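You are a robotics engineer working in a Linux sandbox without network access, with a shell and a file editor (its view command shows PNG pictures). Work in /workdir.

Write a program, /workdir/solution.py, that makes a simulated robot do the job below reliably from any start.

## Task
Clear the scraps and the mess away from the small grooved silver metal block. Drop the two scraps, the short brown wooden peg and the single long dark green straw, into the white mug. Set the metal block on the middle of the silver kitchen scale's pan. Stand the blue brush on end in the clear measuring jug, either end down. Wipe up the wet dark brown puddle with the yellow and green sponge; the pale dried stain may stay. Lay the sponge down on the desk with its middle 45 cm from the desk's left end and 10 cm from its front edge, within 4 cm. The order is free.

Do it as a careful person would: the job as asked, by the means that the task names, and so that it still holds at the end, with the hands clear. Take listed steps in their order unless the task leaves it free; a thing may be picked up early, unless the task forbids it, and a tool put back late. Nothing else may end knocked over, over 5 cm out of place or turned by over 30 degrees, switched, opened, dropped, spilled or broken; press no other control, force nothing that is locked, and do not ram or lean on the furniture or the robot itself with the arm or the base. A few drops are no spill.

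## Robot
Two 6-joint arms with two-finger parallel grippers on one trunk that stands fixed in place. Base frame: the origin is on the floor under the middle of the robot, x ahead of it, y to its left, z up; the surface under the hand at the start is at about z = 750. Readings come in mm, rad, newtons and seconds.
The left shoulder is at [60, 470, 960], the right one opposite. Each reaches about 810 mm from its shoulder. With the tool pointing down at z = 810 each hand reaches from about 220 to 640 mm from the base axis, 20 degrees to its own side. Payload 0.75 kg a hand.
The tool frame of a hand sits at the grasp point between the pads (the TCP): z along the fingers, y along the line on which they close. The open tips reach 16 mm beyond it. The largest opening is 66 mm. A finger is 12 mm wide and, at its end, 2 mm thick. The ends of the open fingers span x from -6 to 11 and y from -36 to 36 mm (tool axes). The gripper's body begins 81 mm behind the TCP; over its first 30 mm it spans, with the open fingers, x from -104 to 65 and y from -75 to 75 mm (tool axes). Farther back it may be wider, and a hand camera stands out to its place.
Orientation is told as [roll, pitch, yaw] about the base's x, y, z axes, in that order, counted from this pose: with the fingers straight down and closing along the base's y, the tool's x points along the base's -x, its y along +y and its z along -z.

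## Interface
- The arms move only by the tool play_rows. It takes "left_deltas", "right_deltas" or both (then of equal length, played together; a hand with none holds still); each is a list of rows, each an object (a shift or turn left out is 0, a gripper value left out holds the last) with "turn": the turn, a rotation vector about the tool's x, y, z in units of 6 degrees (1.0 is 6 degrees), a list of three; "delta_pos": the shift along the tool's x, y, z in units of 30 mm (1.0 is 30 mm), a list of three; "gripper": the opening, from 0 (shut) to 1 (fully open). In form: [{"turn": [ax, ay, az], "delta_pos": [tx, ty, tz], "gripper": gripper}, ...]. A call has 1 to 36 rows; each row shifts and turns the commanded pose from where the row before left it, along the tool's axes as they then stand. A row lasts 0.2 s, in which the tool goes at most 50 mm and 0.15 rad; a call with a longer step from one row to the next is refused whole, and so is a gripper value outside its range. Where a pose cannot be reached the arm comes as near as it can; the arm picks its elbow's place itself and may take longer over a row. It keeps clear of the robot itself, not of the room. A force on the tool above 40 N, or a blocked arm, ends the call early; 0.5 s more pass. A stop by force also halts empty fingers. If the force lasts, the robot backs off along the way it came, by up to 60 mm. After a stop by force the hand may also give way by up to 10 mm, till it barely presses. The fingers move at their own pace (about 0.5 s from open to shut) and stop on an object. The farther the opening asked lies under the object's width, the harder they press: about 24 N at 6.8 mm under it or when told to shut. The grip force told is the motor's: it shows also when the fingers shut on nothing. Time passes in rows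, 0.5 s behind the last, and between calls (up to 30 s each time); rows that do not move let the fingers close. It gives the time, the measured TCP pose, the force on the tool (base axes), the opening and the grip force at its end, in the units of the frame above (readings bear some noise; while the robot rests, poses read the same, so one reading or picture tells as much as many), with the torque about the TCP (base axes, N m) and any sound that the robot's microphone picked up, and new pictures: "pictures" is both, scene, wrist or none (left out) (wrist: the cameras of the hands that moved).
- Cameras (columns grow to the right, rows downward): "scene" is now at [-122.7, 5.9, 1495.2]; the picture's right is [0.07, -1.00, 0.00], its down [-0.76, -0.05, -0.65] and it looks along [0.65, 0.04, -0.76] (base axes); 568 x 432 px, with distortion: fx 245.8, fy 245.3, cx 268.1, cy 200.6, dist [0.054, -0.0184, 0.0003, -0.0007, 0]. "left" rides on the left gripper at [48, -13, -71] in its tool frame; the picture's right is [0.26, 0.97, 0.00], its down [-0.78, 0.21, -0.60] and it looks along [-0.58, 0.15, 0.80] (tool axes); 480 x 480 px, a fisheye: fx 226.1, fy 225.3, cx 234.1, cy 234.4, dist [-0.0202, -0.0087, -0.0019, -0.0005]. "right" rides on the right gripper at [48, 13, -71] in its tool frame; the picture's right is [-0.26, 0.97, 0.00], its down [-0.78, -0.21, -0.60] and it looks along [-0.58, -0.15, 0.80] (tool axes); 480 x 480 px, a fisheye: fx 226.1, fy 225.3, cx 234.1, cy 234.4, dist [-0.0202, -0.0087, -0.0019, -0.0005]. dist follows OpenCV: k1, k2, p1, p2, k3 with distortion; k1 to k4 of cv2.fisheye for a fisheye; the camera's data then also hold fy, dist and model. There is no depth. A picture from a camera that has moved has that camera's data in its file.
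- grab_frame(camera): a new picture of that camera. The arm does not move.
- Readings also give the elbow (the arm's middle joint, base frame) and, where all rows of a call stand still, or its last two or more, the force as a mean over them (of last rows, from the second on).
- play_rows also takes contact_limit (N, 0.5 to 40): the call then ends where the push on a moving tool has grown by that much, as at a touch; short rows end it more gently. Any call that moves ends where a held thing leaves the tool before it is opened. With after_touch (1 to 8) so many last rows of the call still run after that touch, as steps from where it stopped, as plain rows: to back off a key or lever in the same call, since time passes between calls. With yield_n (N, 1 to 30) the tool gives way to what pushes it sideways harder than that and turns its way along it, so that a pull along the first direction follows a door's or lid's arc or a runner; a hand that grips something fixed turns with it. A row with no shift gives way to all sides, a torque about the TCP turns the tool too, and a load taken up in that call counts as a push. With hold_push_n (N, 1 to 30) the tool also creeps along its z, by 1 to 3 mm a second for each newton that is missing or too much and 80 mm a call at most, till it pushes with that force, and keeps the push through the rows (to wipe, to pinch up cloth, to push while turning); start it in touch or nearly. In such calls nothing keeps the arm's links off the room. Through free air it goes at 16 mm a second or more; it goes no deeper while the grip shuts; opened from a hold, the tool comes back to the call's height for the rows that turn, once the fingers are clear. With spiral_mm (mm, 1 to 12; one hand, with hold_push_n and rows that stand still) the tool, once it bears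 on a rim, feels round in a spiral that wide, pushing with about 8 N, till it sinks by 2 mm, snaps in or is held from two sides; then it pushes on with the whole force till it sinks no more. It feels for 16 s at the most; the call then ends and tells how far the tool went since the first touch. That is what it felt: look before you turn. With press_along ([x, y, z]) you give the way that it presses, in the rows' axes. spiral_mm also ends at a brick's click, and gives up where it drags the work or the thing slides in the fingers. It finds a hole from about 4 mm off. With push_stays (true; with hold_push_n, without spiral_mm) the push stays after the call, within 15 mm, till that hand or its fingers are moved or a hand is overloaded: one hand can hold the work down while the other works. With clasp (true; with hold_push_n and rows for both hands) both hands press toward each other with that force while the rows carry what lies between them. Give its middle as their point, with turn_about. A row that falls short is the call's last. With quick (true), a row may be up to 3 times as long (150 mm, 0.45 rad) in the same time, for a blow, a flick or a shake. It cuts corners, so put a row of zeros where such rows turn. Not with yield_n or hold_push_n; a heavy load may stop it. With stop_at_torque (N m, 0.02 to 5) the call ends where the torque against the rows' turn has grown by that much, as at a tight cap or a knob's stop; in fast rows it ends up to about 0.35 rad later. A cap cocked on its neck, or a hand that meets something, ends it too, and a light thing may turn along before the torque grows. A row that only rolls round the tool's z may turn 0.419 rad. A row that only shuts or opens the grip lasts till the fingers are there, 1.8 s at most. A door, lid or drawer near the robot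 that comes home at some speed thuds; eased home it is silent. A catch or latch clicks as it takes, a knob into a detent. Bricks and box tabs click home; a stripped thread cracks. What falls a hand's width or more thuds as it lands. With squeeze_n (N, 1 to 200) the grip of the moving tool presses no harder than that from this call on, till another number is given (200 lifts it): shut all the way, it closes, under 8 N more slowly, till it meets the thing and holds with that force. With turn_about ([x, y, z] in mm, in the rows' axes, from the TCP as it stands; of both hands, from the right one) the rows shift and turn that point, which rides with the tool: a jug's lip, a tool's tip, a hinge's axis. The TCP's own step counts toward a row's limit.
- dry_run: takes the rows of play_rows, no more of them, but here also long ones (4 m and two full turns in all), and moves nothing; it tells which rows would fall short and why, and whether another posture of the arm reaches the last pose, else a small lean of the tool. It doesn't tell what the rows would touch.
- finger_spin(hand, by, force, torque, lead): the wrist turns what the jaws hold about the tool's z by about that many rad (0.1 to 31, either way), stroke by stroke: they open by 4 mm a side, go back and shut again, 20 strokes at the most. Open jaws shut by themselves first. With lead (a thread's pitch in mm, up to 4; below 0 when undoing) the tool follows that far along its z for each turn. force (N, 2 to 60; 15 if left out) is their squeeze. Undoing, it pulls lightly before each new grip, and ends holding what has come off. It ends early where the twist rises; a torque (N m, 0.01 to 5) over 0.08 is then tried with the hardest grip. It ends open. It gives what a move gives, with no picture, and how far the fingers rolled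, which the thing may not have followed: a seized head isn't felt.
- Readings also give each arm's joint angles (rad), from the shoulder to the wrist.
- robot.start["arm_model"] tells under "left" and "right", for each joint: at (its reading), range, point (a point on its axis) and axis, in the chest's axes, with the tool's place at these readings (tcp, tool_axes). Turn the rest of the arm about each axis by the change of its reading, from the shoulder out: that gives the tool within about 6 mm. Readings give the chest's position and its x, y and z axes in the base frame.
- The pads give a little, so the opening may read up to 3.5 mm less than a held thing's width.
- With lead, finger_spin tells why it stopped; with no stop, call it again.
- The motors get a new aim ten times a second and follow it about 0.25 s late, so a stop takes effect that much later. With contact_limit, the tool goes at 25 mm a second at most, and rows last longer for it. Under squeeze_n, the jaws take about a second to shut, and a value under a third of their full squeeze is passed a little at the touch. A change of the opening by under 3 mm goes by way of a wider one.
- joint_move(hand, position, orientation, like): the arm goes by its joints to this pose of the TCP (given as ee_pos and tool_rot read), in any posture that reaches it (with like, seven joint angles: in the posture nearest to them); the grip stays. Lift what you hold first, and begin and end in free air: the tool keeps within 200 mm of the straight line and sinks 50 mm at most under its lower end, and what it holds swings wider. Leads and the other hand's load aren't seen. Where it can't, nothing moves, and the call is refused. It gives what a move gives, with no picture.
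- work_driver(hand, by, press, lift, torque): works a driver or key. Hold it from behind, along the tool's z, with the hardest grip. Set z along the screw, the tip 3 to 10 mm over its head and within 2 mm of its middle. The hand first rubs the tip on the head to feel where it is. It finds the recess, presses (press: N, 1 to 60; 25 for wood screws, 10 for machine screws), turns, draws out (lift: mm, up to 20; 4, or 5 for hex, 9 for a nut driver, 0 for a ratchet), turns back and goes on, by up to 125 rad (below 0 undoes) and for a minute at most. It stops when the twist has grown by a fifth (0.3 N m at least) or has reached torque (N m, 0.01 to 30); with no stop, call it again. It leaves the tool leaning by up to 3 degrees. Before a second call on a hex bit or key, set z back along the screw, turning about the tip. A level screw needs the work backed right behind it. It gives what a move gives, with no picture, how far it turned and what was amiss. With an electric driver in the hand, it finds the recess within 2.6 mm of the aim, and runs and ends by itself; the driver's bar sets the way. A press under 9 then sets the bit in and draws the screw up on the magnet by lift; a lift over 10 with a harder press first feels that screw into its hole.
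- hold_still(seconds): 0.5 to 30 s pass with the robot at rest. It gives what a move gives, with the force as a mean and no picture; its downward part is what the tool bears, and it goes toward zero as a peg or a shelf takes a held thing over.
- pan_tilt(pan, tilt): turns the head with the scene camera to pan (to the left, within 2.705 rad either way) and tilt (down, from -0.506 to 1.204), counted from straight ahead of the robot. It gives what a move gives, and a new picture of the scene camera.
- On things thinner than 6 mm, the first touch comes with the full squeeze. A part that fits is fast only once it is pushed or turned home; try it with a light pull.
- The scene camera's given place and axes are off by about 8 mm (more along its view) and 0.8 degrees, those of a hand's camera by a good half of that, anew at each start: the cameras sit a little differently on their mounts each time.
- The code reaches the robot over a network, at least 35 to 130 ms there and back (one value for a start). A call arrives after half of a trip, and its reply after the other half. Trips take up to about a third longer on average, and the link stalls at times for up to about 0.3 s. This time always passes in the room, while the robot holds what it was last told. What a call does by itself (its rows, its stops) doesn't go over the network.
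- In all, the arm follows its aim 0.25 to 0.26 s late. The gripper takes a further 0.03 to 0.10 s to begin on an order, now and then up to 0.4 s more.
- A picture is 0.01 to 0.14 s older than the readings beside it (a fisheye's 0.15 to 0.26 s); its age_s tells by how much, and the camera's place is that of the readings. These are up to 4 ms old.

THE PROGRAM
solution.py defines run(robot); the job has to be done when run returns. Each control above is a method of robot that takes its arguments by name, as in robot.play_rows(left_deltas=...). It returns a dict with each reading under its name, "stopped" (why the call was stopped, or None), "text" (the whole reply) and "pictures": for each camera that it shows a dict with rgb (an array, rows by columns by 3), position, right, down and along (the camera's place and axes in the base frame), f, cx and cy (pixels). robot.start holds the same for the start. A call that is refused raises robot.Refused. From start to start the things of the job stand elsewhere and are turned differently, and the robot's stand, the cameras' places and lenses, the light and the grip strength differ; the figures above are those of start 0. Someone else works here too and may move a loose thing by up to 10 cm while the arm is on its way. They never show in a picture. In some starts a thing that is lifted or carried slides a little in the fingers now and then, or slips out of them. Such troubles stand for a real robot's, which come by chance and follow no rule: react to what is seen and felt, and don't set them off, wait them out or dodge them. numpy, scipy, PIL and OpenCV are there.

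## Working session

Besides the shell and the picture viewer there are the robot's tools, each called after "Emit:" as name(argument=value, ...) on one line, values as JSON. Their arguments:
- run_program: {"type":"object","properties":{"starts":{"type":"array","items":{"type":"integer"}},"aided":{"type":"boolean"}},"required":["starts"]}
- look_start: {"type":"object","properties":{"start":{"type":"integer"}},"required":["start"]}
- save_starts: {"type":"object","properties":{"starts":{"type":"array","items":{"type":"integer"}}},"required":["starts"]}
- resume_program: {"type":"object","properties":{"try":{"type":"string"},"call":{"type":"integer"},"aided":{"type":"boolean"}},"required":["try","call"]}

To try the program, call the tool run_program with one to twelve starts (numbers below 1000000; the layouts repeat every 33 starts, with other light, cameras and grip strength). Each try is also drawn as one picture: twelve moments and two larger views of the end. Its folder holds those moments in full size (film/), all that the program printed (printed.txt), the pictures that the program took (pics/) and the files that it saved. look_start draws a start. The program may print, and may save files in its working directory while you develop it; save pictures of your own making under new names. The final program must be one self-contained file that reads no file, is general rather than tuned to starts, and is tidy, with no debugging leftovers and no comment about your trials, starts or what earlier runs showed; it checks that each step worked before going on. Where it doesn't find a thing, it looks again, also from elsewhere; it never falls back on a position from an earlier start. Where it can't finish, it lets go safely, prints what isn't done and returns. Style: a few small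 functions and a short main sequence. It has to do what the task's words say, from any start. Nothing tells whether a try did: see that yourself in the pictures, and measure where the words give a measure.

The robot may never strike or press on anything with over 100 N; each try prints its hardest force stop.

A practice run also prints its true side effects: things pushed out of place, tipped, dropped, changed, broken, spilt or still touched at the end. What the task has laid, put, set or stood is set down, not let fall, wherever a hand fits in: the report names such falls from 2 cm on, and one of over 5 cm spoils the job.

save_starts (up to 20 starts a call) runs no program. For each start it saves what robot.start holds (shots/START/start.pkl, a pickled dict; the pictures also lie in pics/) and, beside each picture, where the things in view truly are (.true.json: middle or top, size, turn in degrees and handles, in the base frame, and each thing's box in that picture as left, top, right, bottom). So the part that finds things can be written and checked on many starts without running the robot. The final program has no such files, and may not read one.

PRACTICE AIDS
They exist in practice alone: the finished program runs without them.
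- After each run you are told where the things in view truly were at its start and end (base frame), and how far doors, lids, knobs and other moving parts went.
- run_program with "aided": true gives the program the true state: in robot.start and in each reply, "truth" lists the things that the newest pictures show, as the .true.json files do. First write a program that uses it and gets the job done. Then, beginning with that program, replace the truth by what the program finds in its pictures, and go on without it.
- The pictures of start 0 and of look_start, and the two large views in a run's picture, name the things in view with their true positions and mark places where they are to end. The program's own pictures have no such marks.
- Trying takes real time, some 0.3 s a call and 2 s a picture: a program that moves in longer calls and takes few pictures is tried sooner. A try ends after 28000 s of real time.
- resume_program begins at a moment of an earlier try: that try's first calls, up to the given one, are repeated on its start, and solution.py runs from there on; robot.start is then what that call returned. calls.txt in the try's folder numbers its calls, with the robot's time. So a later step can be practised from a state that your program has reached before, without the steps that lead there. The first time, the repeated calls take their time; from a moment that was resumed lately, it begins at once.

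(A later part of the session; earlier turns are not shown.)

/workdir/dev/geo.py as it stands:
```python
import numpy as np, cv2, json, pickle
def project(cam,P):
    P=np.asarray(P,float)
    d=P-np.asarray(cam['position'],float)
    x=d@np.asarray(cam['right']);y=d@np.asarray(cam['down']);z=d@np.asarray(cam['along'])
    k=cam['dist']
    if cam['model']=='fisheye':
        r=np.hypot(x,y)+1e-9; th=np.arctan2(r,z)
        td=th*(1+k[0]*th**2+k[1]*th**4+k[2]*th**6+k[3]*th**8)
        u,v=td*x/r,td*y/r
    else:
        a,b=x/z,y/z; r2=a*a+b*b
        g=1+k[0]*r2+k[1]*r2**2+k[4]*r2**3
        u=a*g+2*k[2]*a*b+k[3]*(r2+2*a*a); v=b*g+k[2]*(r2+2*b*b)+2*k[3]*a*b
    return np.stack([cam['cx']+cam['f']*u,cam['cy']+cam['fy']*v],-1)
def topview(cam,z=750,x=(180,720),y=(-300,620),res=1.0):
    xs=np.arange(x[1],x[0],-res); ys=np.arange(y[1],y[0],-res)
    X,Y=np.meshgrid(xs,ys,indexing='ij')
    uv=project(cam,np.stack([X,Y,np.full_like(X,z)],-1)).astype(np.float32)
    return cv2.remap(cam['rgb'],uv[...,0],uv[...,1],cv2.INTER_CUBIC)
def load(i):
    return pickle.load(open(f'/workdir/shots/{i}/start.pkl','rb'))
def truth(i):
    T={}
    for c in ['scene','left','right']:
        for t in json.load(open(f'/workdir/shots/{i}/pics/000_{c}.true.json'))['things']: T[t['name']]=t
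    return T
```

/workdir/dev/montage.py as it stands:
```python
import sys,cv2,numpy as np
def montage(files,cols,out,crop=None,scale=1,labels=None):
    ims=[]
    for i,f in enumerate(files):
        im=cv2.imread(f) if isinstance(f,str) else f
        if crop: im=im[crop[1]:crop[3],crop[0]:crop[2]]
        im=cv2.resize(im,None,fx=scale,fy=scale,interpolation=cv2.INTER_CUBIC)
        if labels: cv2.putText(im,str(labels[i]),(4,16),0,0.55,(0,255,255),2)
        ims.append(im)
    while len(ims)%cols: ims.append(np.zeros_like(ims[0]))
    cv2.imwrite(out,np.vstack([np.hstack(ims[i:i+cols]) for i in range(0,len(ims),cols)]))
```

```bash
cd /workdir && cat src/d_job.py
```

```text
# ---------------------------------------------------------------- knowing where things are

# Upright posts that cover each thing: (along, across, radius, height).
POSTS = {
    "block": [(0, 0, 26, 20)],
    "peg": [(x, 0, 6, 9) for x in range(-20, 21, 10)],
    "straw": [(x, 0, 5, 6) for x in range(-60, 61, 12)],
    "sponge": [(x, y, 22, 32) for x in (-27, 0, 27) for y in (-12, 12)],
    "brush": [(x, 0, 15, 30) for x in range(-115, 90, 20)] + [(102, 0, 26, 40)],
    "scale": [(x, y, 30, 18) for x in range(-85, 86, 34) for y in range(-60, 61, 30)],
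    "mug": [(0, 0, 41, 95), (0, 0, 70, 85)],
    "jug": [(0, 0, 64, 145), (0, 0, 90, 135)],
    "standing brush": [(70, 0, 45, 245)],
}
FIXTURES = ("scale", "mug", "jug", "desk's corner")


def placed(points, thing):
    """Points of a thing's own frame in the base frame."""
    return np.array(points, float) @ turn_about_z(thing.angle).T + thing.at


def pan_middle(scale):
    """The pan lies behind the scale's display and keys."""
    return scale.at + 18 * heading(wrap(scale.angle, 180)) + 18 * UP


def sponge_goal(corner):
    return placed([100, -450, 0], corner)


class Room:
    """The robot's arms, and what it knows of the things on the desk, as the head camera tells their places."""

    def __init__(self, robot):
        self.robot = robot
        self.left, self.right = Arm(robot, "left"), Arm(robot, "right")
        self.things, self.wet = {}, NOTHING
        self.dropped, self.wiped = set(), False

    def head_view(self, pan=0.3, tilt=0.92):
        return View(self.robot.pan_tilt(pan=pan, tilt=tilt)["pictures"]["scene"])

    def survey(self):
        """Takes the arms out of the way and looks the desk over."""
        for arm in (self.left, self.right):
            arm.park()
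        view = self.head_view()
        found = {name: find(view, model) for name, model in MODELS.items()}
        found.update({name: found[name] or self.things.get(name) for name in FIXTURES})
        if found["scale"] and not found["block"]:
            found["block"] = find(view, BLOCK_ON_PAN, pan_middle(found["scale"]), 75)
        if found["jug"] and (standing := find(view, BRUSH_IN_JUG, found["jug"].at, 30)):
            found.update({"standing brush": standing, "brush": None})
        self.things = {name: thing for name, thing in found.items() if thing}
        self.wet = wet_places(view)

    def other_views(self):
        yield self.head_view(0.6, 0.8)
        yield self.head_view(0.0, 1.05)
        for arm, place in ((self.left, (320, 400)), (self.left, (420, 180)), (self.right, (340, -130))):
            arm.travel([*place, DESK + 270, bearing(place - arm.shoulder[:2]) + 150, 0], self.posts())
            view = arm.look()
            arm.park()
            yield view

    def need(self, name):
        """The thing as last seen; if the survey missed it, it is looked for from elsewhere."""
        if name not in self.things:
            thing = next(filter(None, (find(view, MODELS[name]) for view in self.other_views())), None)
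            if thing is None:
                raise Setback(f"the {name} is nowhere to be seen")
            self.things[name] = thing
        return self.things[name]

    def posts(self, *ignored):
        posts = [(*placed([x, y, 0], thing)[:2], radius, thing.at[2] + height) for name, thing in self.things.items()
                 if name not in ignored for x, y, radius, height in POSTS.get(name, [])]
        return np.array(posts + [(0, 0, 1, 0)], float)


def sight(arm, model, expected, limit, depth=0):
    """The thing as the hand's camera shows it, no farther than limit from where it is expected."""
    thing = find(arm.look(), model, expected.at, limit + 60, expected.angle, depth)
    if thing is None or gap(thing.at, expected.at) > limit:
        raise Setback(f"the {arm.side} hand's camera does not show the thing where it was")
    return thing


# ---------------------------------------------------------------- picking up and setting down

# Where along a thing it may be held, at which turns to it, how high the finger tips go, how wide the fingers open,
# how far they shut, how wide they then stay, the wanted, least and most lean, and points that outline the thing.
Hold = namedtuple("Hold", "spots turns tips opening shut width leans body")
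HOLDS = {
    "block": Hold([0], [0, 90, 180, 270], 5, 60, 0, 37, (0, -20, 25), grid([-19, 19], [-19, 19], [0, 20])),
    "peg": Hold([0, -8, 8], [0, 180], 0, 28, 0, 8, (0, -20, 30), grid([-25, 0, 25], [0], [4])),
    "straw": Hold([-30, 30, -40, 40, -50, 50], [0, 180], 0, 26, 0, 6, (-15, -25, 25), grid([-61, -30, 0, 30, 61], [0], [3])),
    "sponge": Hold([0, -12, 12], [0, 180], 14, OPEN, 46, 47, (0, -20, 20), grid([-45, 0, 45], [-30, 30], [0, 32])),
    "brush": Hold([-85], [0, 180], 4, 44, 0, 24, (-15, -20, 20),
                  [(x, 0, np.interp(x, [-125, -65, 20, 100], [15, 18, 27, 36])) for x in range(-125, 120, 12)] + [(125, 0, 21)]),
}
FINGER_TIPS = np.array([2.5, 0.0, 16.0])


def grasp_pose(hold, thing, spot, turn, lean):
    return pose_with(FINGER_TIPS, placed([spot, 0, hold.tips], thing), thing.angle + turn, lean)


def plan_grasp(room, arm, name):
    """A long thing is best held with its longer end toward the tool's +x, so that it can be turned upright."""
    hold, thing = HOLDS[name], room.need(name)
    wanted, least, most = hold.leans
    options = []
    for spot, turn, lean in grid(hold.spots, hold.turns, np.arange(least, most + 1, 5)):
        pose = grasp_pose(hold, thing, spot, turn, lean)
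        backward = abs(spot) > 20 and spot * np.cos(np.radians(turn)) < 0
        cost = 0.3 * abs(lean - (-wanted if backward else wanted)) + 0.2 * abs(spot) + 15 * backward
        options.append((cost + 0.02 * abs(arm.swivel(pose)), [pose], (spot, turn, lean)))
    return arm.choose(options, hand_points(hold.opening), room.posts(name))


def hover_over(room, arm, name, grasp):
    """Brings the open fingers to just above their grasp, by the hand's camera; gives the thing as the arm reads it."""
    hold, model = HOLDS[name], BRUSH_HANDLE if name == "brush" else MODELS[name]
    thing = room.things[name]
    if name == "block" and thing.at[2] > DESK + 9:
        model = BLOCK_ON_PAN
    thing = thing._replace(at=thing.at + arm.offset())
    arm.grip(OPEN)
    arm.travel(raised(grasp_pose(hold, thing, *grasp), 140), room.posts())
    arm.settle(raised(grasp_pose(hold, thing, *grasp), 110))
    thing = sight(arm, model, thing, 50)
    for _ in range(3):
        arm.settle(raised(grasp_pose(hold, thing, *grasp), 46 - hold.tips))
        thing = sight(arm, model, thing, 20)
        pose = grasp_pose(hold, thing, *grasp)
        along, across, _ = abs((pose[:3] - arm.position) @ turn_about_z(pose[3]))
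        if along < 6 and across < min(4, (hold.opening - np.ptp(hold.body, axis=0)[1]) / 3):
            break
    return thing


def pick(room, arm, name):
    hold, grasp = HOLDS[name], arm.within_limits(plan_grasp(room, arm, name)).detail
    thing = hover_over(room, arm, name, grasp)
    pose = grasp_pose(hold, thing, *grasp)
    arm.grip(hold.opening)
    touched = arm.lower(pose, 28 if name == "sponge" else 16, 0 if hold.tips else 16)
    early = arm.position[2] - pose[2] if touched else 0
    if early > 12:
        raise Setback(f"the fingers landed on something beside the {name}")
    arm.grip(hold.shut)
    arm.load = (placed(hold.body, thing) + early * UP - arm.position) @ tool_axes(pose)
    if not arm.holds() or abs(arm.opening - hold.width) > 5:
        arm.release(hold.opening)
        raise Setback(f"the fingers missed the {name}")
    arm.floor += early
    arm.offsets.append((thing.at - room.things.pop(name).at)[:2])
    arm.picked_at = np.array([*arm.position, *pose[3:]])


def plan_set_down(room, arm, places, cost=lambda place: 0):
    """The hand drifts toward the shoulder as it rises, so the fingers are best opened across that line."""
    middle = arm.load.mean(0)
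    rise = -((arm.load - middle) @ tool_axes(arm.picked_at).T)[:, 2].min()
    options = []
    for place in places:
        for swivel in range(-160, 161, 20):
            pose = pose_with(middle, place + rise * UP, bearing(place - arm.shoulder) + swivel, arm.picked_at[4])
            options.append((cost(place) + 0.4 * abs(wrap(swivel, 180)) + 0.02 * abs(swivel), [pose], None))
    plan = arm.choose(options, arm.shape(), room.posts(*["scale"] * int(places[0][2] > DESK + 9)))
    return shifted(arm.within_limits(plan).poses[0], arm.offset())


def set_down(room, arm, pose):
    """Lowers what the hand holds till it stands, lets go and rises; a soft thing is not pressed down."""
    arm.travel(raised(pose, 55), room.posts())
    arm.settle(raised(pose, 25))
    arm.lower(pose, 12, 1 if arm.squeeze < 15 else 20)
    arm.release(min(arm.opening + 28, OPEN))
    arm.follow(raised(arm.aim, 80), step=10)


def fetch(room, arm, name):
    """Picks a thing up; if this arm can't get at it well, the other one first brings it to a free place between them."""
    other = room.left if arm is room.right else room.right
    if plan_grasp(room, arm, name).merit < min(plan_grasp(room, other, name).merit, 0):
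        front = room.need("desk's corner").at[0]
        places = grid(front + np.arange(50, 200, 20), np.arange(-100, 200, 20), [DESK])
        pick(room, other, name)
        set_down(room, other, plan_set_down(room, other, places, lambda place: 0.4 * max(gap(place, arm.shoulder), 540)))
        room.survey()
    pick(room, arm, name)


def put_back(room, arm):
    if arm.holds():
        set_down(room, arm, arm.picked_at)
    elif len(arm.load):
        arm.release()


# ---------------------------------------------------------------- the steps

def weigh_block(room):
    room.need("scale")
    fetch(room, room.right, "block")
    set_down(room, room.right, plan_set_down(room, room.right, [pan_middle(room.need("scale"))]))


def block_is_weighed(room):
    block, scale = room.things.get("block"), room.things.get("scale")
    return bool(block and scale) and np.linalg.norm(block.at - pan_middle(scale)) < 15


def plan_upright(room, arm, place, slope, headroom):
    """The pose in which the long thing in the hand hangs at that slope, with its far end at the place."""
    near, far = sorted(arm.load[[0, -1]], key=np.linalg.norm)
    along = far - near
    side = np.sign(along[0])
    lean = side * (slope - np.degrees(np.arctan2(along[2], abs(along[0]))))
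    poses = [pose_with(far, place, angle, lean) for angle in range(-180, 180, 10)]
    options = [(0.1 * abs(wrap(pose[3] + 90 * (side - 1) + 75)), [pose, raised(pose, headroom)], None) for pose in poses]
    return arm.within_limits(arm.choose(options, hand_points(arm.opening), room.posts())).poses[0]


def find_rim(room, arm):
    """Looks down into the mug, and follows it if it has been moved; gives the middle of its rim as the arm reads it."""
    mug = room.need("mug")
    mug = mug._replace(at=mug.at + arm.offset())
    for _ in range(3):
        pose = pose_with(np.array([45.0, 0, 105]), mug.at + RIM * UP, bearing(mug.at - arm.shoulder), 0)
        arm.travel(raised(pose, 25), room.posts())
        arm.settle(pose)
        expected, mug = mug, sight(arm, MUG_FROM_ABOVE, mug, 130, depth=3)
        if gap(mug.at, expected.at) < 30:
            return mug.at + RIM * UP
    raise Setback("the mug does not stay in its place")


def drop_in_mug(room, name):
    arm = room.left
    room.need("mug")
    fetch(room, arm, name)
    rim = find_rim(room, arm)
    if name == "straw":
        pose = plan_upright(room, arm, rim - 50 * UP, 78, 100)
        arm.follow(raised(arm.aim, 40), raised(pose, 110))
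    else:
        pose = pose_with(arm.load.mean(0), rim - 6 * UP, *arm.aim[3:])
    arm.settle(raised(pose, 70 if name == "straw" else 30))
    arm.lower(pose, 3)
    if not arm.holds():
        raise Setback(f"the {name} has left the fingers")
    arm.release(26)
    room.dropped.add(name)
    arm.follow(raised(arm.aim, 100))


def is_in_mug(room, name):
    return name in room.dropped and name not in room.things


def strokes_over(wet, angle):
    """Where the sponge's middle goes, lane by lane to and fro, to cover the wet places with its length at that angle."""
    axes = turn_about_z(angle)
    along, across, _ = (wet @ axes).T
    count = int(np.ceil((np.ptp(along) + 1) / 64))
    middle, way = (along.min() + along.max()) / 2, []
    for lane in middle + (np.arange(count) - (count - 1) / 2) * np.ptp(along) / count:
        inside = across[abs(along - lane) < 33]
        if len(inside):
            spare = max(50 - np.ptp(inside), 0) / 2
            way += [axes @ [lane, end, DESK] for end in (inside.min() - spare, inside.max() + spare)] * 4
    return way


def wipe(room, arm):
    """Presses the sponge down a little and rubs it over the largest cluster of wet places."""
    wet = room.wet[np.linalg.norm(room.wet - room.wet[len(room.wet) // 2], axis=1) < 150]
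    sole = arm.load[::2].mean(0)
    options = []
    for angle in range(-180, 180, 15):
        poses = [pose_with(sole, place, angle, arm.picked_at[4]) for place in strokes_over(wet, angle)]
        options.append((0.5 * len(poses) + 0.02 * abs(arm.swivel(poses[0])), poses[::8] + poses[1::8], poses))
    plan = arm.within_limits(arm.choose(options, arm.shape(), room.posts()))
    poses = [shifted(pose, arm.offset()) for pose in plan.detail]
    arm.travel(raised(poses[0], 55), room.posts())
    arm.settle(raised(poses[0], 25))
    arm.lower(poses[0], 9, 7)
    press = arm.aim[:3] - poses[0][:3]
    arm.follow(*[shifted(pose, press) for pose in poses], step=10)
    arm.follow(raised(arm.aim, 70), step=15)
    room.wiped = True


def wipe_and_lay_sponge(room):
    arm, goal = room.left, sponge_goal(room.need("desk's corner"))
    fetch(room, arm, "sponge")
    pose = plan_set_down(room, arm, [goal])
    for _ in range(3):
        if len(room.wet) == 0:
            break
        wipe(room, arm)
        arm.travel(raised(pose, 55), room.posts())
        room.wet = wet_places(room.head_view())
    set_down(room, arm, pose)


def desk_is_dry(room):
    return room.wiped and len(room.wet) == 0


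def sponge_is_laid(room):
    sponge, corner = room.things.get("sponge"), room.things.get("desk's corner")
    return bool(sponge and corner) and gap(sponge.at, sponge_goal(corner)) < 22


def centre_over_jug(room, arm, pose, limit):
    """Shifts the hand till the head camera shows the brush's head on the jug's axis; gives the pose that does it."""
    for _ in range(4):
        arm.settle(pose)
        view = room.head_view()
        points = arm.position + arm.load @ arm.axes.T - arm.floor * UP
        jug = find(view, MODELS["jug"], room.things["jug"].at, limit)
        head = find(view, hanging_brush(points[-9:-1] - points[-1]), points[-1], 80)
        if not jug or not head:
            raise Setback("the head camera does not show both the jug and the brush")
        room.things["jug"] = jug
        miss = (jug.at - head.at) * [1, 1, 0]
        pose = np.array([*(arm.position + miss)[:2], *pose[2:]])
        if np.linalg.norm(miss) < 8:
            return pose
    raise Setback("the brush does not get over the jug")


def stand_brush(room):
    arm = room.left
    room.need("jug")
    fetch(room, arm, "brush")
    pose = shifted(plan_upright(room, arm, room.need("jug").at + 4 * UP, 82, 175), arm.offset())
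    arm.travel(raised(pose, 200), room.posts())
    pose = raised(centre_over_jug(room, arm, raised(pose, 170), 130), -170)
    arm.lower(raised(pose, 110), 3)
    if not find(room.head_view(), MODELS["jug"], room.things["jug"].at, 8):
        raise Setback("the brush has caught on the jug")
    arm.lower(pose, 15, 30)
    arm.release()
    arm.follow(shifted(arm.aim, -110 * arm.aim_axes[:, 2]), step=10)


STEPS = [
    (weigh_block, {"the block is not on the middle of the scale's pan": block_is_weighed}),
    (lambda room: drop_in_mug(room, "peg"), {"the peg is not in the mug": lambda room: is_in_mug(room, "peg")}),
    (lambda room: drop_in_mug(room, "straw"), {"the straw is not in the mug": lambda room: is_in_mug(room, "straw")}),
    (wipe_and_lay_sponge, {"the puddle is not wiped up": desk_is_dry, "the sponge is not in its place": sponge_is_laid}),
    (stand_brush, {"the brush does not stand in the jug": lambda room: "standing brush" in room.things}),
]


def recover(room):
    """Sets down whatever the hands hold and looks the desk over; a further setback on the way is met in the same way."""
    for _ in range(4):
        try:
            for arm in (room.left, room.right):
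                put_back(room, arm)
            return room.survey()
        except Setback as setback:
            print(setback)


def see_to(room, step, checks, tries):
    """Does a step, and again if need be, till the pictures show that it has worked."""
    for _ in range(tries):
        if all(check(room) for check in checks.values()):
            return
        try:
            step(room)
        except Setback as setback:
            print(setback)
        recover(room)


def run(robot):
    room = Room(robot)
    recover(room)
    for tries in (4, 2):
        for step, checks in STEPS:
            see_to(room, step, checks, tries)
    undone = [fault for _, checks in STEPS for fault, check in checks.items() if not check(room)]
    print("Not done: " + "; ".join(undone) if undone else "All done.")
```

```bash
cd /workdir && cat src/b_see.py
```

```text
# ---------------------------------------------------------------- seeing

CLIPPED = 245


class View:
    """A picture with its camera, and maps that tell how each pixel's colour differs from the desk's."""

    def __init__(self, picture):
        self.camera = picture
        self.position = np.array(picture["position"], float)
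        self.axes = np.array([picture[axis] for axis in ("right", "down", "along")], float)
        self.close = picture["model"] == "fisheye"
        logs = np.log(picture["rgb"].astype(np.float32) + 10)
        red, green, blue = np.moveaxis(logs - self.desk_colour(logs), -1, 0)
        clipped = (picture["rgb"] > CLIPPED) & (picture["rgb"][..., 2:] < 225)
        red, green = (np.where(clipped[..., i], np.maximum(part, blue), part) for i, part in enumerate((red, green)))
        cool, light, leafy = blue - red, (red + green + blue) / 3, green - (red + blue) / 2
        lit = ramp(light, -1.1, -0.7)
        self.maps = {
            "light": light,
            "cool": cool,
            "wood": ramp(cool, 0.4, 0.1) * ramp(leafy, 0.25, 0.15) * lit,
            "grey": ramp(cool, 0.05, 0.45) * ramp(cool, 1.0, 0.8) * ramp(leafy, 0.25, 0.15) * lit,
            "green": ramp(green - red, 0.2, 0.8) * ramp(leafy, 0.05, 0.2),
            "blue": ramp(cool, 0.55, 1.15) * ramp(leafy, 0.15, 0.05) * ramp(blue, -1.0, -0.6),
            "yellow": ramp(leafy, 0.12, 0.28) * ramp(green - red, -0.04, 0.04) * ramp(red, -0.6, -0.4),
            "wet": ramp(red - green, 0.2, 0.4) * ramp(cool, -0.2, -0.5) * ramp(light, -0.3, -0.5) * ramp(red, -1.35, -1.05),
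            "haze": ramp(cool, 0.01, 0.12) * ramp(cool, 0.32, 0.24) * lit,
            "dark": ramp(red, 0, -1.6),
            "brown": 0.2 - light,
            "shine": ramp(blue, -0.6, 0.5),
        }

    def desk_colour(self, logs):
        """The wood's usual brightness, with the hue that it has where it is not overexposed."""
        points = grid(np.arange(270, 650, 8), np.arange(-300, 450, 8), [DESK])
        colours = np.stack([self.sample(logs[..., i], points) for i in range(3)], -1)
        colours = colours[colours[:, 0] > np.percentile(colours[:, 0], 97) - 0.6]
        warmth = colours[:, 0] - colours[:, 2]
        wood = colours[abs(warmth - np.percentile(warmth, 75)) < 0.12]
        plain = wood[wood[:, 0] <= max(np.log(CLIPPED + 10), np.percentile(wood[:, 0], 15))]
        return (np.median(plain - plain[:, 2:], 0) + np.median(wood[:, 2])).astype(np.float32)

    def told_in(self, origin, axes):
        """The same view, with the camera's place told in another frame."""
        view = copy(self)
        view.position, view.axes = (self.position - origin) @ axes, self.axes @ axes
        return view

    def project(self, points):
        """The pixel columns and rows of points."""
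        x, y, z = np.moveaxis((points - self.position) @ self.axes.T, -1, 0).astype(np.float32)
        k = [float(value) for value in self.camera["dist"]]
        radius = np.hypot(x, y) + 1e-6
        if self.close:
            angle = np.arctan2(radius, z)
            a2 = np.minimum(angle, 1.4) ** 2
            scale = angle * (1 + a2 * (k[0] + a2 * (k[1] + a2 * (k[2] + a2 * k[3])))) / radius
        else:
            z = np.maximum(z, 1)
            a2 = np.minimum(radius / z, 1.6) ** 2
            scale = (1 + a2 * (k[0] + a2 * (k[1] + a2 * k[4]))) / z
        return self.camera["cx"] + self.camera["f"] * scale * x, self.camera["cy"] + self.camera["fy"] * scale * y

    def sample(self, image, points):
        """The values of an image, or of the map of that name, where points show in it."""
        image = self.maps[image] if isinstance(image, str) else image
        columns, rows = self.project(points)
        return ndimage.map_coordinates(image, [rows, columns], order=1, mode="constant")


Found = namedtuple("Found", "at angle score")
Model = namedtuple("Model", "height step turn period hint score least")


def circle(radius, z=0.0, count=24):
    return np.array([radius * heading(angle) + z * UP for angle in np.arange(count) * 360 / count])


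def outline(length, width, margins, corner=8.0, count=5):
    """Points along a rectangle's four sides, so far outside it as each of the margins tells."""
    along, across = (np.linspace(corner - size / 2, size / 2 - corner, count) for size in (length, width))
    margins = np.array(margins, float)
    return np.vstack([grid(along, side * (width / 2 + margins), [0]) for side in (1, -1)]
                     + [grid(side * (length / 2 + margins), across, [0]) for side in (1, -1)])


def blob(cue, radius):
    """A quick hint for where a thing may be: much of the cue in a disc."""
    return lambda probe: probe(cue, np.vstack([circle(radius, count=8), circle(radius / 2, count=5)])).mean(-1)


def speck(cue, inner, outer):
    """A quick hint for where a small thing may be: more of the cue in a disc than in most of a ring around."""
    return lambda probe: blob(cue, inner)(probe) - np.sort(probe(cue, circle(outer, count=12)), -1)[:, 8]


def edge_contrast(probe, cue, length, width, corner):
    margins = np.array([1.0, 3.0, 6.0])
    return (probe(cue, outline(length, width, -margins, corner)).mean(-1)
            - probe(cue, outline(length, width, margins, corner)).mean(-1))


def ridge(probe, cue, length, width, count):
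    """How well a rod of that size stands out, along all its length and no farther."""
    def relief(along, across=0):
        middle = sum(probe(cue, grid(along, [across + y], [0])) for y in (-width / 3, 0, width / 3)) / 3
        return middle - np.maximum(*(probe(cue, grid(along, [across + y], [0])) for y in (-width / 2 - 5, width / 2 + 5)))
    body = np.sort(relief(np.linspace(2 - length / 2, length / 2 - 2, count)), -1)
    strength = np.maximum((body.mean(-1) + body[:, count // 4]) / 2, 1e-3)
    beyond = [np.maximum(relief(side * (length / 2 + np.array([3, 7, 14])), across), 0).mean(-1)
              for side in (1, -1) for across in (-5, 0, 5)]
    return np.sqrt(strength) * ramp(np.max(beyond, 0) / strength, 0.7, 0)


def straw_score(probe):
    return ridge(probe, "dark", 123, 5, 20) * ramp(probe("dark", grid(np.linspace(-55, 55, 6), [-12, 12], [0])).mean(-1), 0.6, 0.3)


def peg_score(probe):
    warm = -probe("cool", grid([-16, -8, 0, 8, 16], [0], [0])).mean(-1)
    desk = probe("wood", outline(49, 9, [10], 0, 4)).mean(-1)
    black = probe("dark", grid([-16, -8, 0, 8, 16], [-2, 0, 2], [0])).mean(-1)
    return ridge(probe, "brown", 49, 8, 12) * ramp(warm, -0.1, 0.1) * ramp(desk, 0.6, 0.85) * ramp(black, 0.8, 0.3)


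def fourfold(*points):
    return np.vstack([np.array([(x, y, 0) for x, y in points]) @ turn_about_z(angle).T for angle in (0, 90, 180, 270)])


METAL = fourfold((6, 6), (10, 10), (14, 14), (17, 17), (17.3, 11), (11, 17.3), (3.5, 3.5))
GROOVES = fourfold((10, 0), (12, 4), (12, -4), (15, 0))


def groove_score(probe):
    """The block's cut face: a bright cross with arrow heads, and dark grooves between its arms."""
    return probe("shine", METAL).mean(-1) - probe("shine", GROOVES).mean(-1)


def block_score(probe):
    pattern = groove_score(probe)
    grey = probe("grey", METAL).mean(-1) - probe("grey", outline(38, 38, [12], -4, 4)).mean(-1)
    return np.minimum(pattern + 0.1, 2 * grey) + 0.3 * (pattern + grey)


def sponge_score(probe):
    """Green side up or, failing that, yellow side up."""
    return np.maximum(edge_contrast(probe, "green", 90, 60, 9),
                      edge_contrast(probe, "yellow", 90, 60, 9) * ramp(blob("yellow", 25)(probe), 0.5, 0.8))


def sponge_hint(probe):
    return blob("green", 25)(probe) + blob("yellow", 25)(probe)


def scale_score(probe):
    return edge_contrast(probe, "grey", 220, 170, 18) * ramp(blob("grey", 70)(probe), 0, 0.5)


def brush_contrast(probe, inside, outside):
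    """The origin is the middle of the brush; its head lies toward +x, and higher than the handle's end."""
    def blue(points):
        return probe("blue", np.c_[points[:, :2], np.interp(points[:, 0], [-125, -65, 20, 100], [-10, -7, 2, 11])]).mean(-1)
    return blue(inside) - blue(outside)


def handle_score(probe):
    along = [-105, -85, -65, -45, -25]
    return brush_contrast(probe, np.vstack([grid(along, [-8, -4, 4, 8]), grid([-123, -120, -116], [-3, 3])]),
                          np.vstack([grid(along, [-17, -13, 13, 17]), grid([-127, -131, -138], [-3, 3])]))


def brush_score(probe):
    neck = brush_contrast(probe, grid([10, 40, 70], [-3, 3]), grid([10, 40, 65], [-16, 16]))
    head = brush_contrast(probe, circle(15, count=10) + [102, 0, 0], circle(28, count=10)[np.arange(-3, 4)] + [102, 0, 0])
    return (handle_score(probe) + neck + head) / 3


def mug_score(probe):
    """The rim: a white ring that is brighter than the inner wall, on a white body."""
    white = probe("grey", np.vstack([circle(36, count=12), circle(24, -45, 8), circle(24, -85, 8)])).mean(-1)
    inward = np.clip(probe("light", circle(37)) - probe("light", circle(30)), -0.2, 0.25).mean(-1)
    outward = np.clip(probe("shine", circle(37)) - probe("shine", circle(43)), -0.3, 0.3).mean(-1)
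    return (inward + outward) * white ** 2


def rim_score(probe):
    """The mug from right above: a white ring around a dark bottom."""
    ring = probe("grey", np.vstack([circle(38), circle(36)])) - probe("grey", np.vstack([circle(40), circle(43)]))
    return ring.mean(-1) * ramp(probe("dark", circle(15, -85, 8)).mean(-1), 0.2, 0.6)


def jug_score(probe):
    """The outline of the clear cone, inside which the desk looks a little grey."""
    def contrast(inner, outer):
        return (probe("haze", inner, facing=True) - probe("haze", outer, facing=True)).mean(-1)

    def flank(side, margins):
        return np.array([(0, side * (47 + 0.09 * z + margin), z) for z in np.linspace(5, 110, 8) for margin in margins])

    def foot(margins):
        return np.array([(48 + margin) * heading(angle) for angle in np.linspace(120, 240, 7) for margin in margins])
    parts = np.array([contrast(flank(side, [-3, -7]), flank(side, [3, 7])) for side in (1, -1)]
                     + [contrast(foot([-4, -9]), foot([4, 9]))])
    return (2 * parts.mean(0) + parts.min(0)) / 3 * ramp(blob("haze", 35)(probe), 0.2, 0.6)


def standing_score(probe):
    """The brush as it leans in the jug, toward +x; the origin is the middle of the jug."""
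    return probe("blue", np.linspace([-20, 0, 30], [72, 0, 205], 16)).mean(-1)


def corner_score(probe):
    """The desk's front edge and its left end, from the corner where they meet."""
    def edges(margins):
        return grid(margins, np.linspace(-30, -520, 24), [0]), grid(np.linspace(30, 400, 18), np.negative(margins), [0])
    contrasts = np.array([(probe("wood", inner) - probe("wood", outer)).mean(-1)
                          for inner, outer in zip(edges([2, 6, 12]), edges([-2, -6, -12]))])
    return (contrasts.mean(0) + contrasts.min(0)) / 2


def corner_hint(probe):
    return (probe("wood", grid([15], [-100, -200, -300], [0])) - probe("wood", grid([-15], [-100, -200, -300], [0]))
            + probe("wood", grid([80, 160, 240], [-25], [0])) - probe("wood", grid([80, 160, 240], [25], [0]))).mean(-1)


def tips_score(probe):
    """The open fingers' dark tips, in the tool's frame: their inner edges and the edges that slope away."""
    margins = np.array([0.4, 1.0, 2.0])

    def edges(side, margins):
        sloping = grid(margins, [36, 39, 42], [0])
        sloping[:, 0] += 9 - 0.32 * (sloping[:, 1] - 33)
        return [points * [1, side, 1] for points in (grid([1, 3, 5], 33 - margins, [0]), sloping)]
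    contrasts = np.array([(probe("dark", inner) - probe("dark", outer)).mean(-1) for side in (1, -1)
                          for inner, outer in zip(edges(side, -margins), edges(side, margins))])
    return (contrasts.mean(0) + contrasts.min(0)) / 2


MODELS = {
    "straw": Model(3, 3, 4, 180, speck("dark", 1, 11), straw_score, 0.3),
    "peg": Model(5, 3, 10, 180, speck("brown", 2, 13), peg_score, 0.28),
    "block": Model(20, 2.5, 10, 90, speck("grey", 14, 38), block_score, 0.5),
    "sponge": Model(32, 5, 12, 180, sponge_hint, sponge_score, 0.15),
    "brush": Model(25, 5, 4, 360, blob("blue", 6), brush_score, 0.35),
    "scale": Model(18, 6, 6, 180, blob("grey", 75), scale_score, 0.2),
    "mug": Model(RIM, 3, 0, 0, blob("grey", 36), mug_score, 0.06),
    "jug": Model(0, 4, 0, 0, blob("haze", 35), jug_score, 0.2),
    "desk's corner": Model(0, 6, 2, 24, corner_hint, corner_score, 0.3),
}
BLOCK_ON_PAN = Model(20, 2.5, 10, 90, None, groove_score, 0.2)
BRUSH_HANDLE = Model(25, 4, 5, 60, None, handle_score, 0.35)
BRUSH_IN_JUG = Model(0, 5, 8, 360, None, standing_score, 0.4)
MUG_FROM_ABOVE = Model(RIM, 2.5, 0, 0, None, rim_score, 0.25)
OPEN_TIPS = Model(0, 1, 0, 0, None, tips_score, 0.4)


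def hanging_brush(spine):
    """A model of the brush's neck and head, from points along them, the last of which is the head's end."""
    beyond = spine[-1] + np.outer([8, 16], (spine[-1] - spine[0]) / np.linalg.norm(spine[-1] - spine[0]))

    def score(probe):
        body = probe("blue", spine) - np.maximum(*(probe("blue", spine + [0, side, 0]) for side in (16, -16)))
        return (body.mean(-1) + body[:, -3:].mean(-1)) / 2 - probe("blue", beyond).mean(-1) / 2
    return Model(0, 3, 0, 0, None, score, 0.25)


def rate(view, score, poses):
    """A score at each pose (x, y, z, angle); it probes the view's maps at points of the thing's own frame."""
    def probe(cue, points, facing=False):
        away = poses[:, :2] - view.position[:2]
        angle = (np.arctan2(away[:, 1], away[:, 0]) if facing else np.radians(poses[:, 3]))[:, None]
        x, y, z = np.asarray(points, float).T
        turned = np.broadcast_arrays(x * np.cos(angle) - y * np.sin(angle), x * np.sin(angle) + y * np.cos(angle), z)
        return view.sample(cue, poses[:, None, :3] + np.stack(turned, -1))
    return score(probe)


def refine(view, model, pose, depth):
    """Climbs to the best pose near the given one; depth is the first step along the line of sight."""
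    steps = np.arange(-2, 3)
    for shrink in (1, 0.6, 0.35, 0.2, 0.1):
        sight = (pose[:3] - view.position) / (pose[2] - view.position[2])
        shifts = steps * model.step / 2
        moves = shrink * grid(shifts, shifts, [0], np.unique(steps * model.turn / 3), np.unique(steps * depth))
        poses = pose + moves[:, :4] + np.outer(moves[:, 4], [*sight, 0])
        scores = rate(view, model.score, poses)
        pose = poses[scores.argmax()]
    return Found(pose[:3] - model.height * UP, pose[3], scores.max())


def find(view, model, near=None, radius=130, angle=0, depth=0):
    """Where the thing stands, on the desk or around near and level with it; None if it shows nowhere."""
    area = WORK_AREA if near is None else [(near[i] - radius, near[i] + radius) for i in (0, 1)]
    level = DESK if near is None else near[2]
    places = grid(*(np.arange(*span, model.step) for span in area), [level + model.height], [angle])
    turns = np.arange(-model.period / 2, model.period / 2, model.turn) if model.period else [0]
    if model.hint:
        places = places[np.argsort(-rate(view, model.hint, places))[:30000 // len(turns)]]
    poses = np.vstack([places + [0, 0, 0, turn] for turn in turns])
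    scores = rate(view, model.score, poses)
    best = []
    for _ in range(3):
        pose = poses[scores.argmax()]
        best.append(refine(view, model, pose, depth))
        scores[np.hypot(*(poses[:, :2] - pose[:2]).T) < 20] = -1
    found = max(best, key=lambda candidate: candidate.score)
    return found if found.score >= model.least else None


def wet_places(view):
    """The points of the desk, 3 mm apart, that lie in wet patches larger than a drop."""
    xs, ys = np.arange(WORK_AREA[0][0], 620, 3), np.arange(*WORK_AREA[1], 3)
    places = grid(xs, ys, [DESK])
    patches = ndimage.label(view.sample("wet", places).reshape(len(xs), len(ys)) > 0.5)[0].ravel()
    return places[(patches > 0) & (np.bincount(patches)[patches] >= 8)]
```

```bash
cd /workdir && ls dev runs && cat dev/hook.py dev/build.sh dev/n.sh dev/show.py dev/kin.py dev/align2.py; ls runs/015_*; nproc
```

```text
dev:
align.py
align2.py
base.py
build.sh
chk1.py
chk10.py
chk2.py
chk3.py
chk4.py
chk5.py
chk6.py
chk7.py
chk8.py
chk9.py
crop.py
exp1.py
exp2.py
exp3.py
exp4.py
exp5.py
geo.py
hook.py
kin.py
lib.py
montage.py
n.sh
pics.py
poses.pkl
ref.pkl
show.py
t_plan.py
t_scene.py
t_wrist.py

runs:
003_start0
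004_start0
004_start11
004_start12
004_start2
004_start5
004_start7
005_start0
008_start0
009_start20
010_start20
011_start20
012_start20
013_start20
014_start20
014_start5
015_start16
015_start20
015_start22


# ---- development hooks
import pickle, os, time as _time
np.set_printoptions(precision=1, suppress=True, linewidth=200)
LOG = []
NOTES = []
def note(*a):
    NOTES.append(" ".join(str(round(float(x), 2)) if isinstance(x, (float, np.floating)) else str(x) for x in a))
class Spy:
    n = 0
    def __init__(s, robot):
        s.r = robot; s.start = robot.start; s.Refused = robot.Refused; LOG.append(("start", {}, robot.start))
    def __getattr__(s, name):
        def call(**k):
            r = getattr(s.r, name)(**k); Spy.n += 1; LOG.append((name, k, r))
            if r.get("stopped"): note(f"#{s.n} STOP", r["stopped"][:150])
            if "fell short" in r["text"] or "short of" in r["text"]: note(f"#{s.n} SHORT", r["text"][:200])
            for line in r["text"].split("\n"):
                if "sound" in line.lower() or "heard" in line.lower(): note(f"#{s.n} SOUND", line[:150])
            return r
        return call
_NAMES = {id(m): n for n, m in MODELS.items()}
_NAMES.update({id(v): k for k, v in list(globals().items()) if isinstance(v, Model)})
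_find = find
def find(view, model, near=None, *a, **k):
    f = _find(view, model._replace(least=-9), near, *a, **k)
    name = _NAMES.get(id(model), "hanging")
    ok = f.score >= model.least
    note(f"   #{Spy.n}", "wfind" if view.close else "sfind", name, "" if ok else "NONE", f.at, f.angle, f.score, *(("d", f.at[:2] - near[:2]) if near is not None else ()))
    return f if ok else None
def _wrap(owner, name, after):
    get, put = (owner.get, owner.__setitem__) if isinstance(owner, dict) else (lambda n: getattr(owner, n), lambda n, v: setattr(owner, n, v))
    old = get(name)
    def new(*a, **k):
        r = old(*a, **k); after(r, *a, **k); return r
    put(name, new)
_G = globals()
_wrap(Arm, "lower", lambda r, arm, pose, *a: note(f"#{Spy.n} lower", arm.side, "touch" if r else "free", arm.position - pose[:3]))
_wrap(Arm, "choose", lambda r, arm, o, shape, posts: note("   plan", arm.side, r.merit, r.poses[0], "room", float(min(clearance(p, shape, posts) for p in r.poses)), r.detail if isinstance(r.detail, tuple) and not print else ""))
_wrap(Room, "survey", lambda r, room: note(f"#{Spy.n} SURVEY t", LOG[-1][2]["t"], sorted(set(room.things) - set(FIXTURES)), "wet", len(room.wet), *(("block off", room.things["block"].at - pan_middle(room.things["scale"])) if "block" in room.things and room.things["block"].at[2] > 760 else ()), *(("sponge off", (room.things["sponge"].at - sponge_goal(room.things["desk's corner"]))[:2]) if room.wiped and "sponge" in room.things else ())))
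_wrap(_G, "pick", lambda r, room, arm, name: note(f"#{Spy.n} PICKED", name, arm.side, "w", arm.opening, arm.squeeze, "offset", arm.offsets[-1], "floor", arm.floor))
_wrap(_G, "wet_places", lambda r, view: note(f"   #{Spy.n} wet", len(r), *((r.min(0)[:2], r.max(0)[:2]) if len(r) else ())))
_run = run
def run(robot):
    spy = Spy(robot)
    import builtins
    globals()["print"] = lambda *a: (note("PRINT", f"#{spy.n}", *a), builtins.print(f"#{spy.n}", *a))
    t = _time.process_time()
    try:
        _run(spy)
    finally:
        note("cpu", _time.process_time() - t)
        pickle.dump(LOG, open("log.pkl", "wb")); open("notes.txt", "w").write("\n".join(NOTES) + "\n")
#!/bin/sh
# build.sh [extra files]: src + extras -> solution.py
cd /workdir; cat src/*.py "$@" > solution.py; python -m py_compile solution.py && wc -l solution.py
#!/bin/sh
grep -v "sfind [^h][^[]*\[[^d]*$" /workdir/runs/$1/notes.txt | grep -v "OPEN_TIPS\|BRUSH_IN_JUG NONE" | cut -c1-170
import sys,pickle,numpy as np,glob
np.set_printoptions(precision=1,suppress=True,linewidth=200)
d=glob.glob(f'/workdir/runs/{sys.argv[1]}')[0]; L=pickle.load(open(d+'/log.pkl','rb'))
a,b=int(sys.argv[2]),int(sys.argv[3])
for i,(n,k,r) in enumerate(L):
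    if not a<=i<=b: continue
    h='right' if 'right_deltas' in k else 'left'
    if h+'_ee_pos' not in r: print(i,n,k); continue
    rows=k.get(h+'_deltas',[])
    print(i,n[:4],h[0],len(rows),{x:y for x,y in k.items() if 'deltas' not in x},'t',r['t'],'p',np.array(r[h+'_ee_pos']),'F',np.array(r[h+'_wrist_force']),'w',r[h+'_grip_width'],r[h+'_grip_force'],'q',np.degrees(r[h+'_joint angles'])[[0,1,3,4,5,6]].round(),(r['stopped'] or '')[:75])
import numpy as np
from scipy.spatial.transform import Rotation as Rot
class Kin:
    def __init__(s,start,h):
        m=start['arm_model'][h]; s.J=[i for i in range(7) if m['range'][i][1]>m['range'][i][0]]
        c=np.array(start['chest position'])
        s.at=np.array(m['at'])[s.J]; s.pt=np.array(m['point'])[s.J]+c; s.ax=np.array(m['axis'])[s.J]; s.ax/=np.linalg.norm(s.ax,axis=1)[:,None]
        s.rng=np.array(m['range'])[s.J]; s.tcp=np.array(m['tcp'])+c; s.R=np.array(m['tool_axes']).T
        u,_,v=np.linalg.svd(s.R); s.R=u@v
    def fk(s,q):
        R=np.eye(3);t=np.zeros(3);A=[];P=[]
        for i in range(6):
            A.append(R@s.ax[i]);P.append(R@s.pt[i]+t)
            Ri=Rot.from_rotvec(s.ax[i]*(q[i]-s.at[i])).as_matrix()
            t=t+R@(s.pt[i]-Ri@s.pt[i]);R=R@Ri
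        p=R@s.tcp+t;A=np.array(A);P=np.array(P)
        return p,R@s.R,np.vstack([np.cross(A,p-P).T,A.T])
    def ik(s,p,R,q):
        q=np.array(q,float)
        for _ in range(50):
            pp,RR,J=s.fk(q); e=np.r_[p-pp,200*Rot.from_matrix(R@RR.T).as_rotvec()]
            if np.linalg.norm(e)<0.01: break
            J=J*np.array([1,1,1,200,200,200])[:,None]
            q+=np.clip(np.linalg.solve(J.T@J+4*np.eye(6),J.T@e),-.3,.3)
        return q,np.linalg.norm(e)
import sys; sys.path.insert(0,'/workdir/dev')
from align import *
from scipy.spatial import cKDTree
# edge model (start-0 desk frame): points, tangents, channel, sign
def seg(a,b,n,z): 
    t=np.linspace(0,1,n)[:,None]; a=np.r_[a,z];b=np.r_[b,z]; return a+t*(b-a),np.tile((b-a)/np.linalg.norm(b-a),(n,1))
def contour_from_ref():
    c=pickle.load(open('/workdir/dev/ref.pkl','rb'))
    im=topview(c,z=751,x=(240,330),y=(230,330),res=.25).astype(float)
    m=(im[...,1]<125).astype(np.uint8); m=cv2.morphologyEx(m,cv2.MORPH_OPEN,cv2.getStructuringElement(2,(41,41)))
    k=max(cv2.findContours(m,0,1)[0],key=len)[:,0].astype(float); k=gaussian_filter(k,(6,0),mode='wrap')
    P=np.c_[330-k[:,1]*.25,330-k[:,0]*.25,np.full(len(k),751)]; T=np.roll(P,-3,0)-np.roll(P,3,0); T/=np.linalg.norm(T,axis=1)[:,None]
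    return P[::20],T[::20]
PUD=contour_from_ref()
def rect(c,yaw,sx,sy,z,n,inset=0.):
    a=np.radians(yaw);u=np.array([np.cos(a),np.sin(a)]);v=np.array([-u[1],u[0]]);c=np.array(c[:2],float);o=[]
    for (d,e,s,t) in((u,v,sx,sy),(v,-u,sy,sx),(-u,-v,sx,sy),(-v,u,sy,sx)):
        o.append(seg(c+d*s/2-e*(t/2-inset),c+d*s/2+e*(t/2-inset),n,z))
    return o
def model(T,o):
    M=[]
    def add(ps,w,kind): M.append((ps[0],ps[1],np.full(len(ps[0]),w),np.full(len(ps[0]),kind)))
    sh=lambda ps:(ps[0]+o,ps[1])
    add(sh(seg((210,490),(210,-250),60,750)),1,0); add(sh(seg((220,500),(600,500),30,750)),1,0)
    for s in rect((380,-110),0,220,170,768,14,14): add(sh(s),1,0)
    add(sh(PUD),.7,2)
    u=np.array([np.cos(np.radians(110)),np.sin(np.radians(110))]); add(sh(seg([319,218]-u*55,[319,218]+u*30,14,753)),1,1)
    e=np.array([319,218])-u*61; v=np.array([u[1],-u[0]]); add(sh(seg(e-v*.5,e+v*.5,5,754)),1,3)
    b=T['aluminium offcut']
    for s in rect(b['centre'],b['yaw'],38,38,770,2,5): add(s,2,4)
    s=T['sponge']; k=np.array(s['corners'])[:,:2]; d=k[1]-k[0]; L=np.linalg.norm(d)
    for s in rect(s['centre'],np.degrees(np.arctan2(d[1],d[0])),*((90,60) if L>75 else (60,90)),782,5,12): add(s,.5,5)
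    return [np.concatenate([m[i] for m in M]) for i in range(4)]
def solve(c,hand,T,o,x0=None):
    P,Tg,W,K=model(T,o); rgb=c['rgb'].astype(float); l=np.log(rgb+12)
    ch={0:l[...,0]-l[...,2],1:l[...,0],2:l[...,1],3:l[...,0],4:l[...,2],5:l[...,1]-l[...,0]}
    bad=fingers(c,hand); x=np.zeros(6) if x0 is None else x0
    for it,R in enumerate((26,18,12,7,4,3,2.5)):
        k=moved(c,x); uv=project(k,P); t=project(k,P+Tg)-uv; t/=np.linalg.norm(t,axis=1)[:,None]; n=np.c_[-t[:,1],t[:,0]]
        ok=(uv>2).all(1)&(uv<477).all(1); ok[ok]&=bad[uv[ok,1].astype(int),uv[ok,0].astype(int)]==0
        if it<3: ok&=(K!=4)&(K!=3)
        s=np.arange(-R,R+.01,.25); S=uv[:,None]+s[None,:,None]*n[:,None]; off=np.zeros(len(P)); st=np.zeros(len(P))
        for kind in ch:
            i=K==kind; im=gaussian_filter(ch[kind],.8)
            f=lambda d:map_coordinates(im,[(S[i]+d*n[i,None])[...,1],(S[i]+d*n[i,None])[...,0]],order=1)
            g=np.minimum(f(5),f(-5))-f(0) if kind==1 else np.abs(f(1)-f(-1))
            if kind==1: g=gaussian_filter(g,(0,4))
            g=g*(1-map_coordinates(bad.astype(float),[S[i][...,1],S[i][...,0]],order=0,cval=1))
            j=g.argmax(1); off[i]=s[j]; st[i]=g.max(1)*((j>0)&(j<len(s)-1))
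        ok&=st>.12; tgt=uv+off[:,None]*n
        f=lambda x:np.r_[(((project(moved(c,x),P[ok])-tgt[ok])*n[ok]).sum(1)*W[ok]),x[:3]/(4 if it<2 else 30),x[3:]/10]
        r=least_squares(f,x,loss='cauchy',f_scale=max(.4,R/8)); x=r.x
    e=np.abs(r.fun[:-6]); cov=np.linalg.inv(r.jac.T@r.jac)
    return x,(e<.8).sum(),len(e),np.sqrt(np.diag(cov))*.4
if __name__=='__main__':
    out=[]
    for d in sys.argv[1:]:
        L=pickle.load(open(f'runs/{d}/log.pkl','rb')); T=things(L[0][1]); o=np.array(T['desk front strip']['top'])-[340,-450,750]
        for t,r in L[2:]:
            if 'cmd' not in r or not r.get('pictures'): continue
            h=r['cmd'][0]; c=r['pictures'][h]; x,g,n,sd=solve(c,h,T,o)
            p,R=pose(r,h); Q=Rot.from_rotvec(np.radians(x[3:])).as_matrix(); dt=c['position']+x[:3]+Q@(p-c['position'])-p
            q=np.array(r[h+'_joint angles']); az=-q[0] if h=='left' else q[0]; A=Rot.from_euler('z',-az).as_matrix()
            out.append((d,h,q,p,R,x,dt,g,n,sd))
            if '-q' not in d: print(d[4:],h[0],'roll%5.0f'%np.degrees(q[6]),'tcp(rad,tan,z)',A@dt,'rot',A@x[3:],'tool',R.T@dt,g,n,'sd',sd[[0,2,3]].round(1))
    pickle.dump(out,open('dev/poses.pkl','wb'))
runs/015_start16:
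calls.txt
film
film.png
log.pkl
notes.txt
pics
printed.txt
solution.py

runs/015_start20:
calls.txt
film
film.png
log.pkl
notes.txt
pics
printed.txt
solution.py

runs/015_start22:
calls.txt
film
film.png
log.pkl
notes.txt
pics
printed.txt
solution.py
2
```

```bash
cd /workdir && cat dev/lib.py dev/pics.py dev/crop.py; cat dev/t_plan.py; head -c 3000 runs/015_*22*/printed.txt
```

```text
import glob,sys,os,pickle,time
os.chdir('/workdir'); sys.path.insert(0,'/workdir/dev')
import geo
from montage import montage
for f in sorted(glob.glob('/workdir/src/*.py')): exec(compile(open(f).read(),f,'exec'))
np.set_printoptions(precision=1,suppress=True,linewidth=220)
NAMES={'straw':'long drinking straw','peg':'dowel','block':'aluminium offcut','sponge':'sponge','scale':'kitchen scale pan','brush':'dish brush','mug':'mug','jug':'measuring jug'}
def true_pose(T,name):
    if name=='puddle': return np.array(T['desk front strip']['top'])-[340,-450,0]+[280,280,0],0
    if name=='corner': return np.array(T['desk front strip']['top'])-[340,-450,0]+[210,500,0],0
    t=T[NAMES[name]]; c=np.array(t.get('centre',t.get('top')),float); a=t.get('yaw',0)
    if name in('straw','peg'): a+=90
    if name=='scale': c=c-[18,0,0]; a=0
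    if name=='mug': c=c-19*heading(a)
    if name=='jug': c=c-14.5*heading(a)
    if name=='sponge':
        k=np.array(t['corners']); d=k[1]-k[0]; a=bearing(d)+(0 if np.hypot(*d[:2])>75 else 90)
    return c,a
import sys,pickle,numpy as np,glob,cv2
sys.path.insert(0,'/workdir/dev')
from montage import montage
# pics.py run:call,call run:call ... 
ims=[];lab=[]
for a in sys.argv[1:]:
    d,c=a.split(':'); L=pickle.load(open(glob.glob(f'/workdir/runs/{d}')[0]+'/log.pkl','rb'))
    for i in c.split(','):
        for n,p in L[int(i)][2]['pictures'].items():
            im=p['rgb'][...,::-1].copy()
            if n=='scene': im=cv2.resize(im[50:290,150:390],(480,480),interpolation=cv2.INTER_CUBIC)
            ims.append(im); lab.append(d.split('_')[-1]+':'+i)
montage(ims,min(3,len(ims)),'/workdir/view/m.png',labels=lab)
import sys,pickle,numpy as np,glob,cv2
sys.path.insert(0,'/workdir/dev')
from montage import montage
# crop.py x0,y0,size run:call,call ...
x0,y0,s=map(int,sys.argv[1].split(','))
ims=[];lab=[]
for a in sys.argv[2:]:
    d,c=a.split(':'); L=pickle.load(open(glob.glob(f'/workdir/runs/{d}')[0]+'/log.pkl','rb'))
    for i in c.split(','):
        for n,p in L[int(i)][2]['pictures'].items():
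            im=p['rgb'][...,::-1].copy()
            if n=='scene': im=cv2.resize(im[y0:y0+s,x0:x0+s],(480,480),interpolation=cv2.INTER_CUBIC)
            ims.append(im); lab.append(d.split('_')[-1]+':'+i)
montage(ims,min(3,len(ims)),'/workdir/view/m.png',labels=lab)
from lib import *
class Fake:
    def __init__(s,i): s.start=geo.load(i)
def true_room(i):
    T=geo.truth(i); room=Room(Fake(i))
    for n in MODELS:
        c,a=true_pose(T,'corner' if n.startswith('desk') else n); c[2]=750
        room.things[n]=Found(c,a,1)
    return room,T
def true_posts(room,*ign):
    old=dict(POSTS)
    POSTS['mug']=[(0,0,39,95)]+[(x,0,7,85) for x in(45,55,63,70)]
    POSTS['jug']=[(0,0,47+0.09*z,z) for z in (30,60,90,120,145)]+[(x,0,8,135) for x in(65,75,85,97)]
    p=room.posts(*ign); POSTS.update(old); return p
if __name__=='__main__':
  for i in range(33):
    room,T=true_room(i); out=[]
    for n in('block','peg','straw','sponge','brush'):
        arm=room.right if n=='block' else room.left; other=room.left if n=='block' else room.right
        p=plan_grasp(room,arm,n); q=plan_grasp(room,other,n); tag=''
        if p.merit<min(q.merit,0): p,arm,tag=q,other,'*'
        out.append(f"{n[:2]}{tag:1} m{p.merit:3.0f} r{clearance(p.poses[0],hand_points(HOLDS[n].opening),true_posts(room,n)):3.0f} s{p.detail[0]:3.0f} l{p.detail[2]:3.0f}")
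        del room.things[n]
    print(f'{i:2d}',' | '.join(out))
#128 the left arm was stopped: stopped in row 1 (left hand): the force on the tool passed its limit at 40 N (the readings are from after the stop); the commanded pose is now the measured one
#182 the left arm was stopped: stopped in row 4 (left hand): the held thing left the tool; the commanded pose is now the measured one
#207 the left arm was stopped: stopped in row 4 (left hand): the held thing left the tool; the commanded pose is now the measured one
#231 the fingers missed the sponge
#239 the left arm was stopped: stopped in row 6 (left hand): the force on the tool passed its limit at 86 N (the readings are from after the stop); the commanded pose is now the measured one
#280 the left hand's camera does not show the thing where it was
#288 the left hand's camera does not show the thing where it was
#436 Not done: the peg is not in the mug; the puddle is not wiped up; the sponge is not in its place
```

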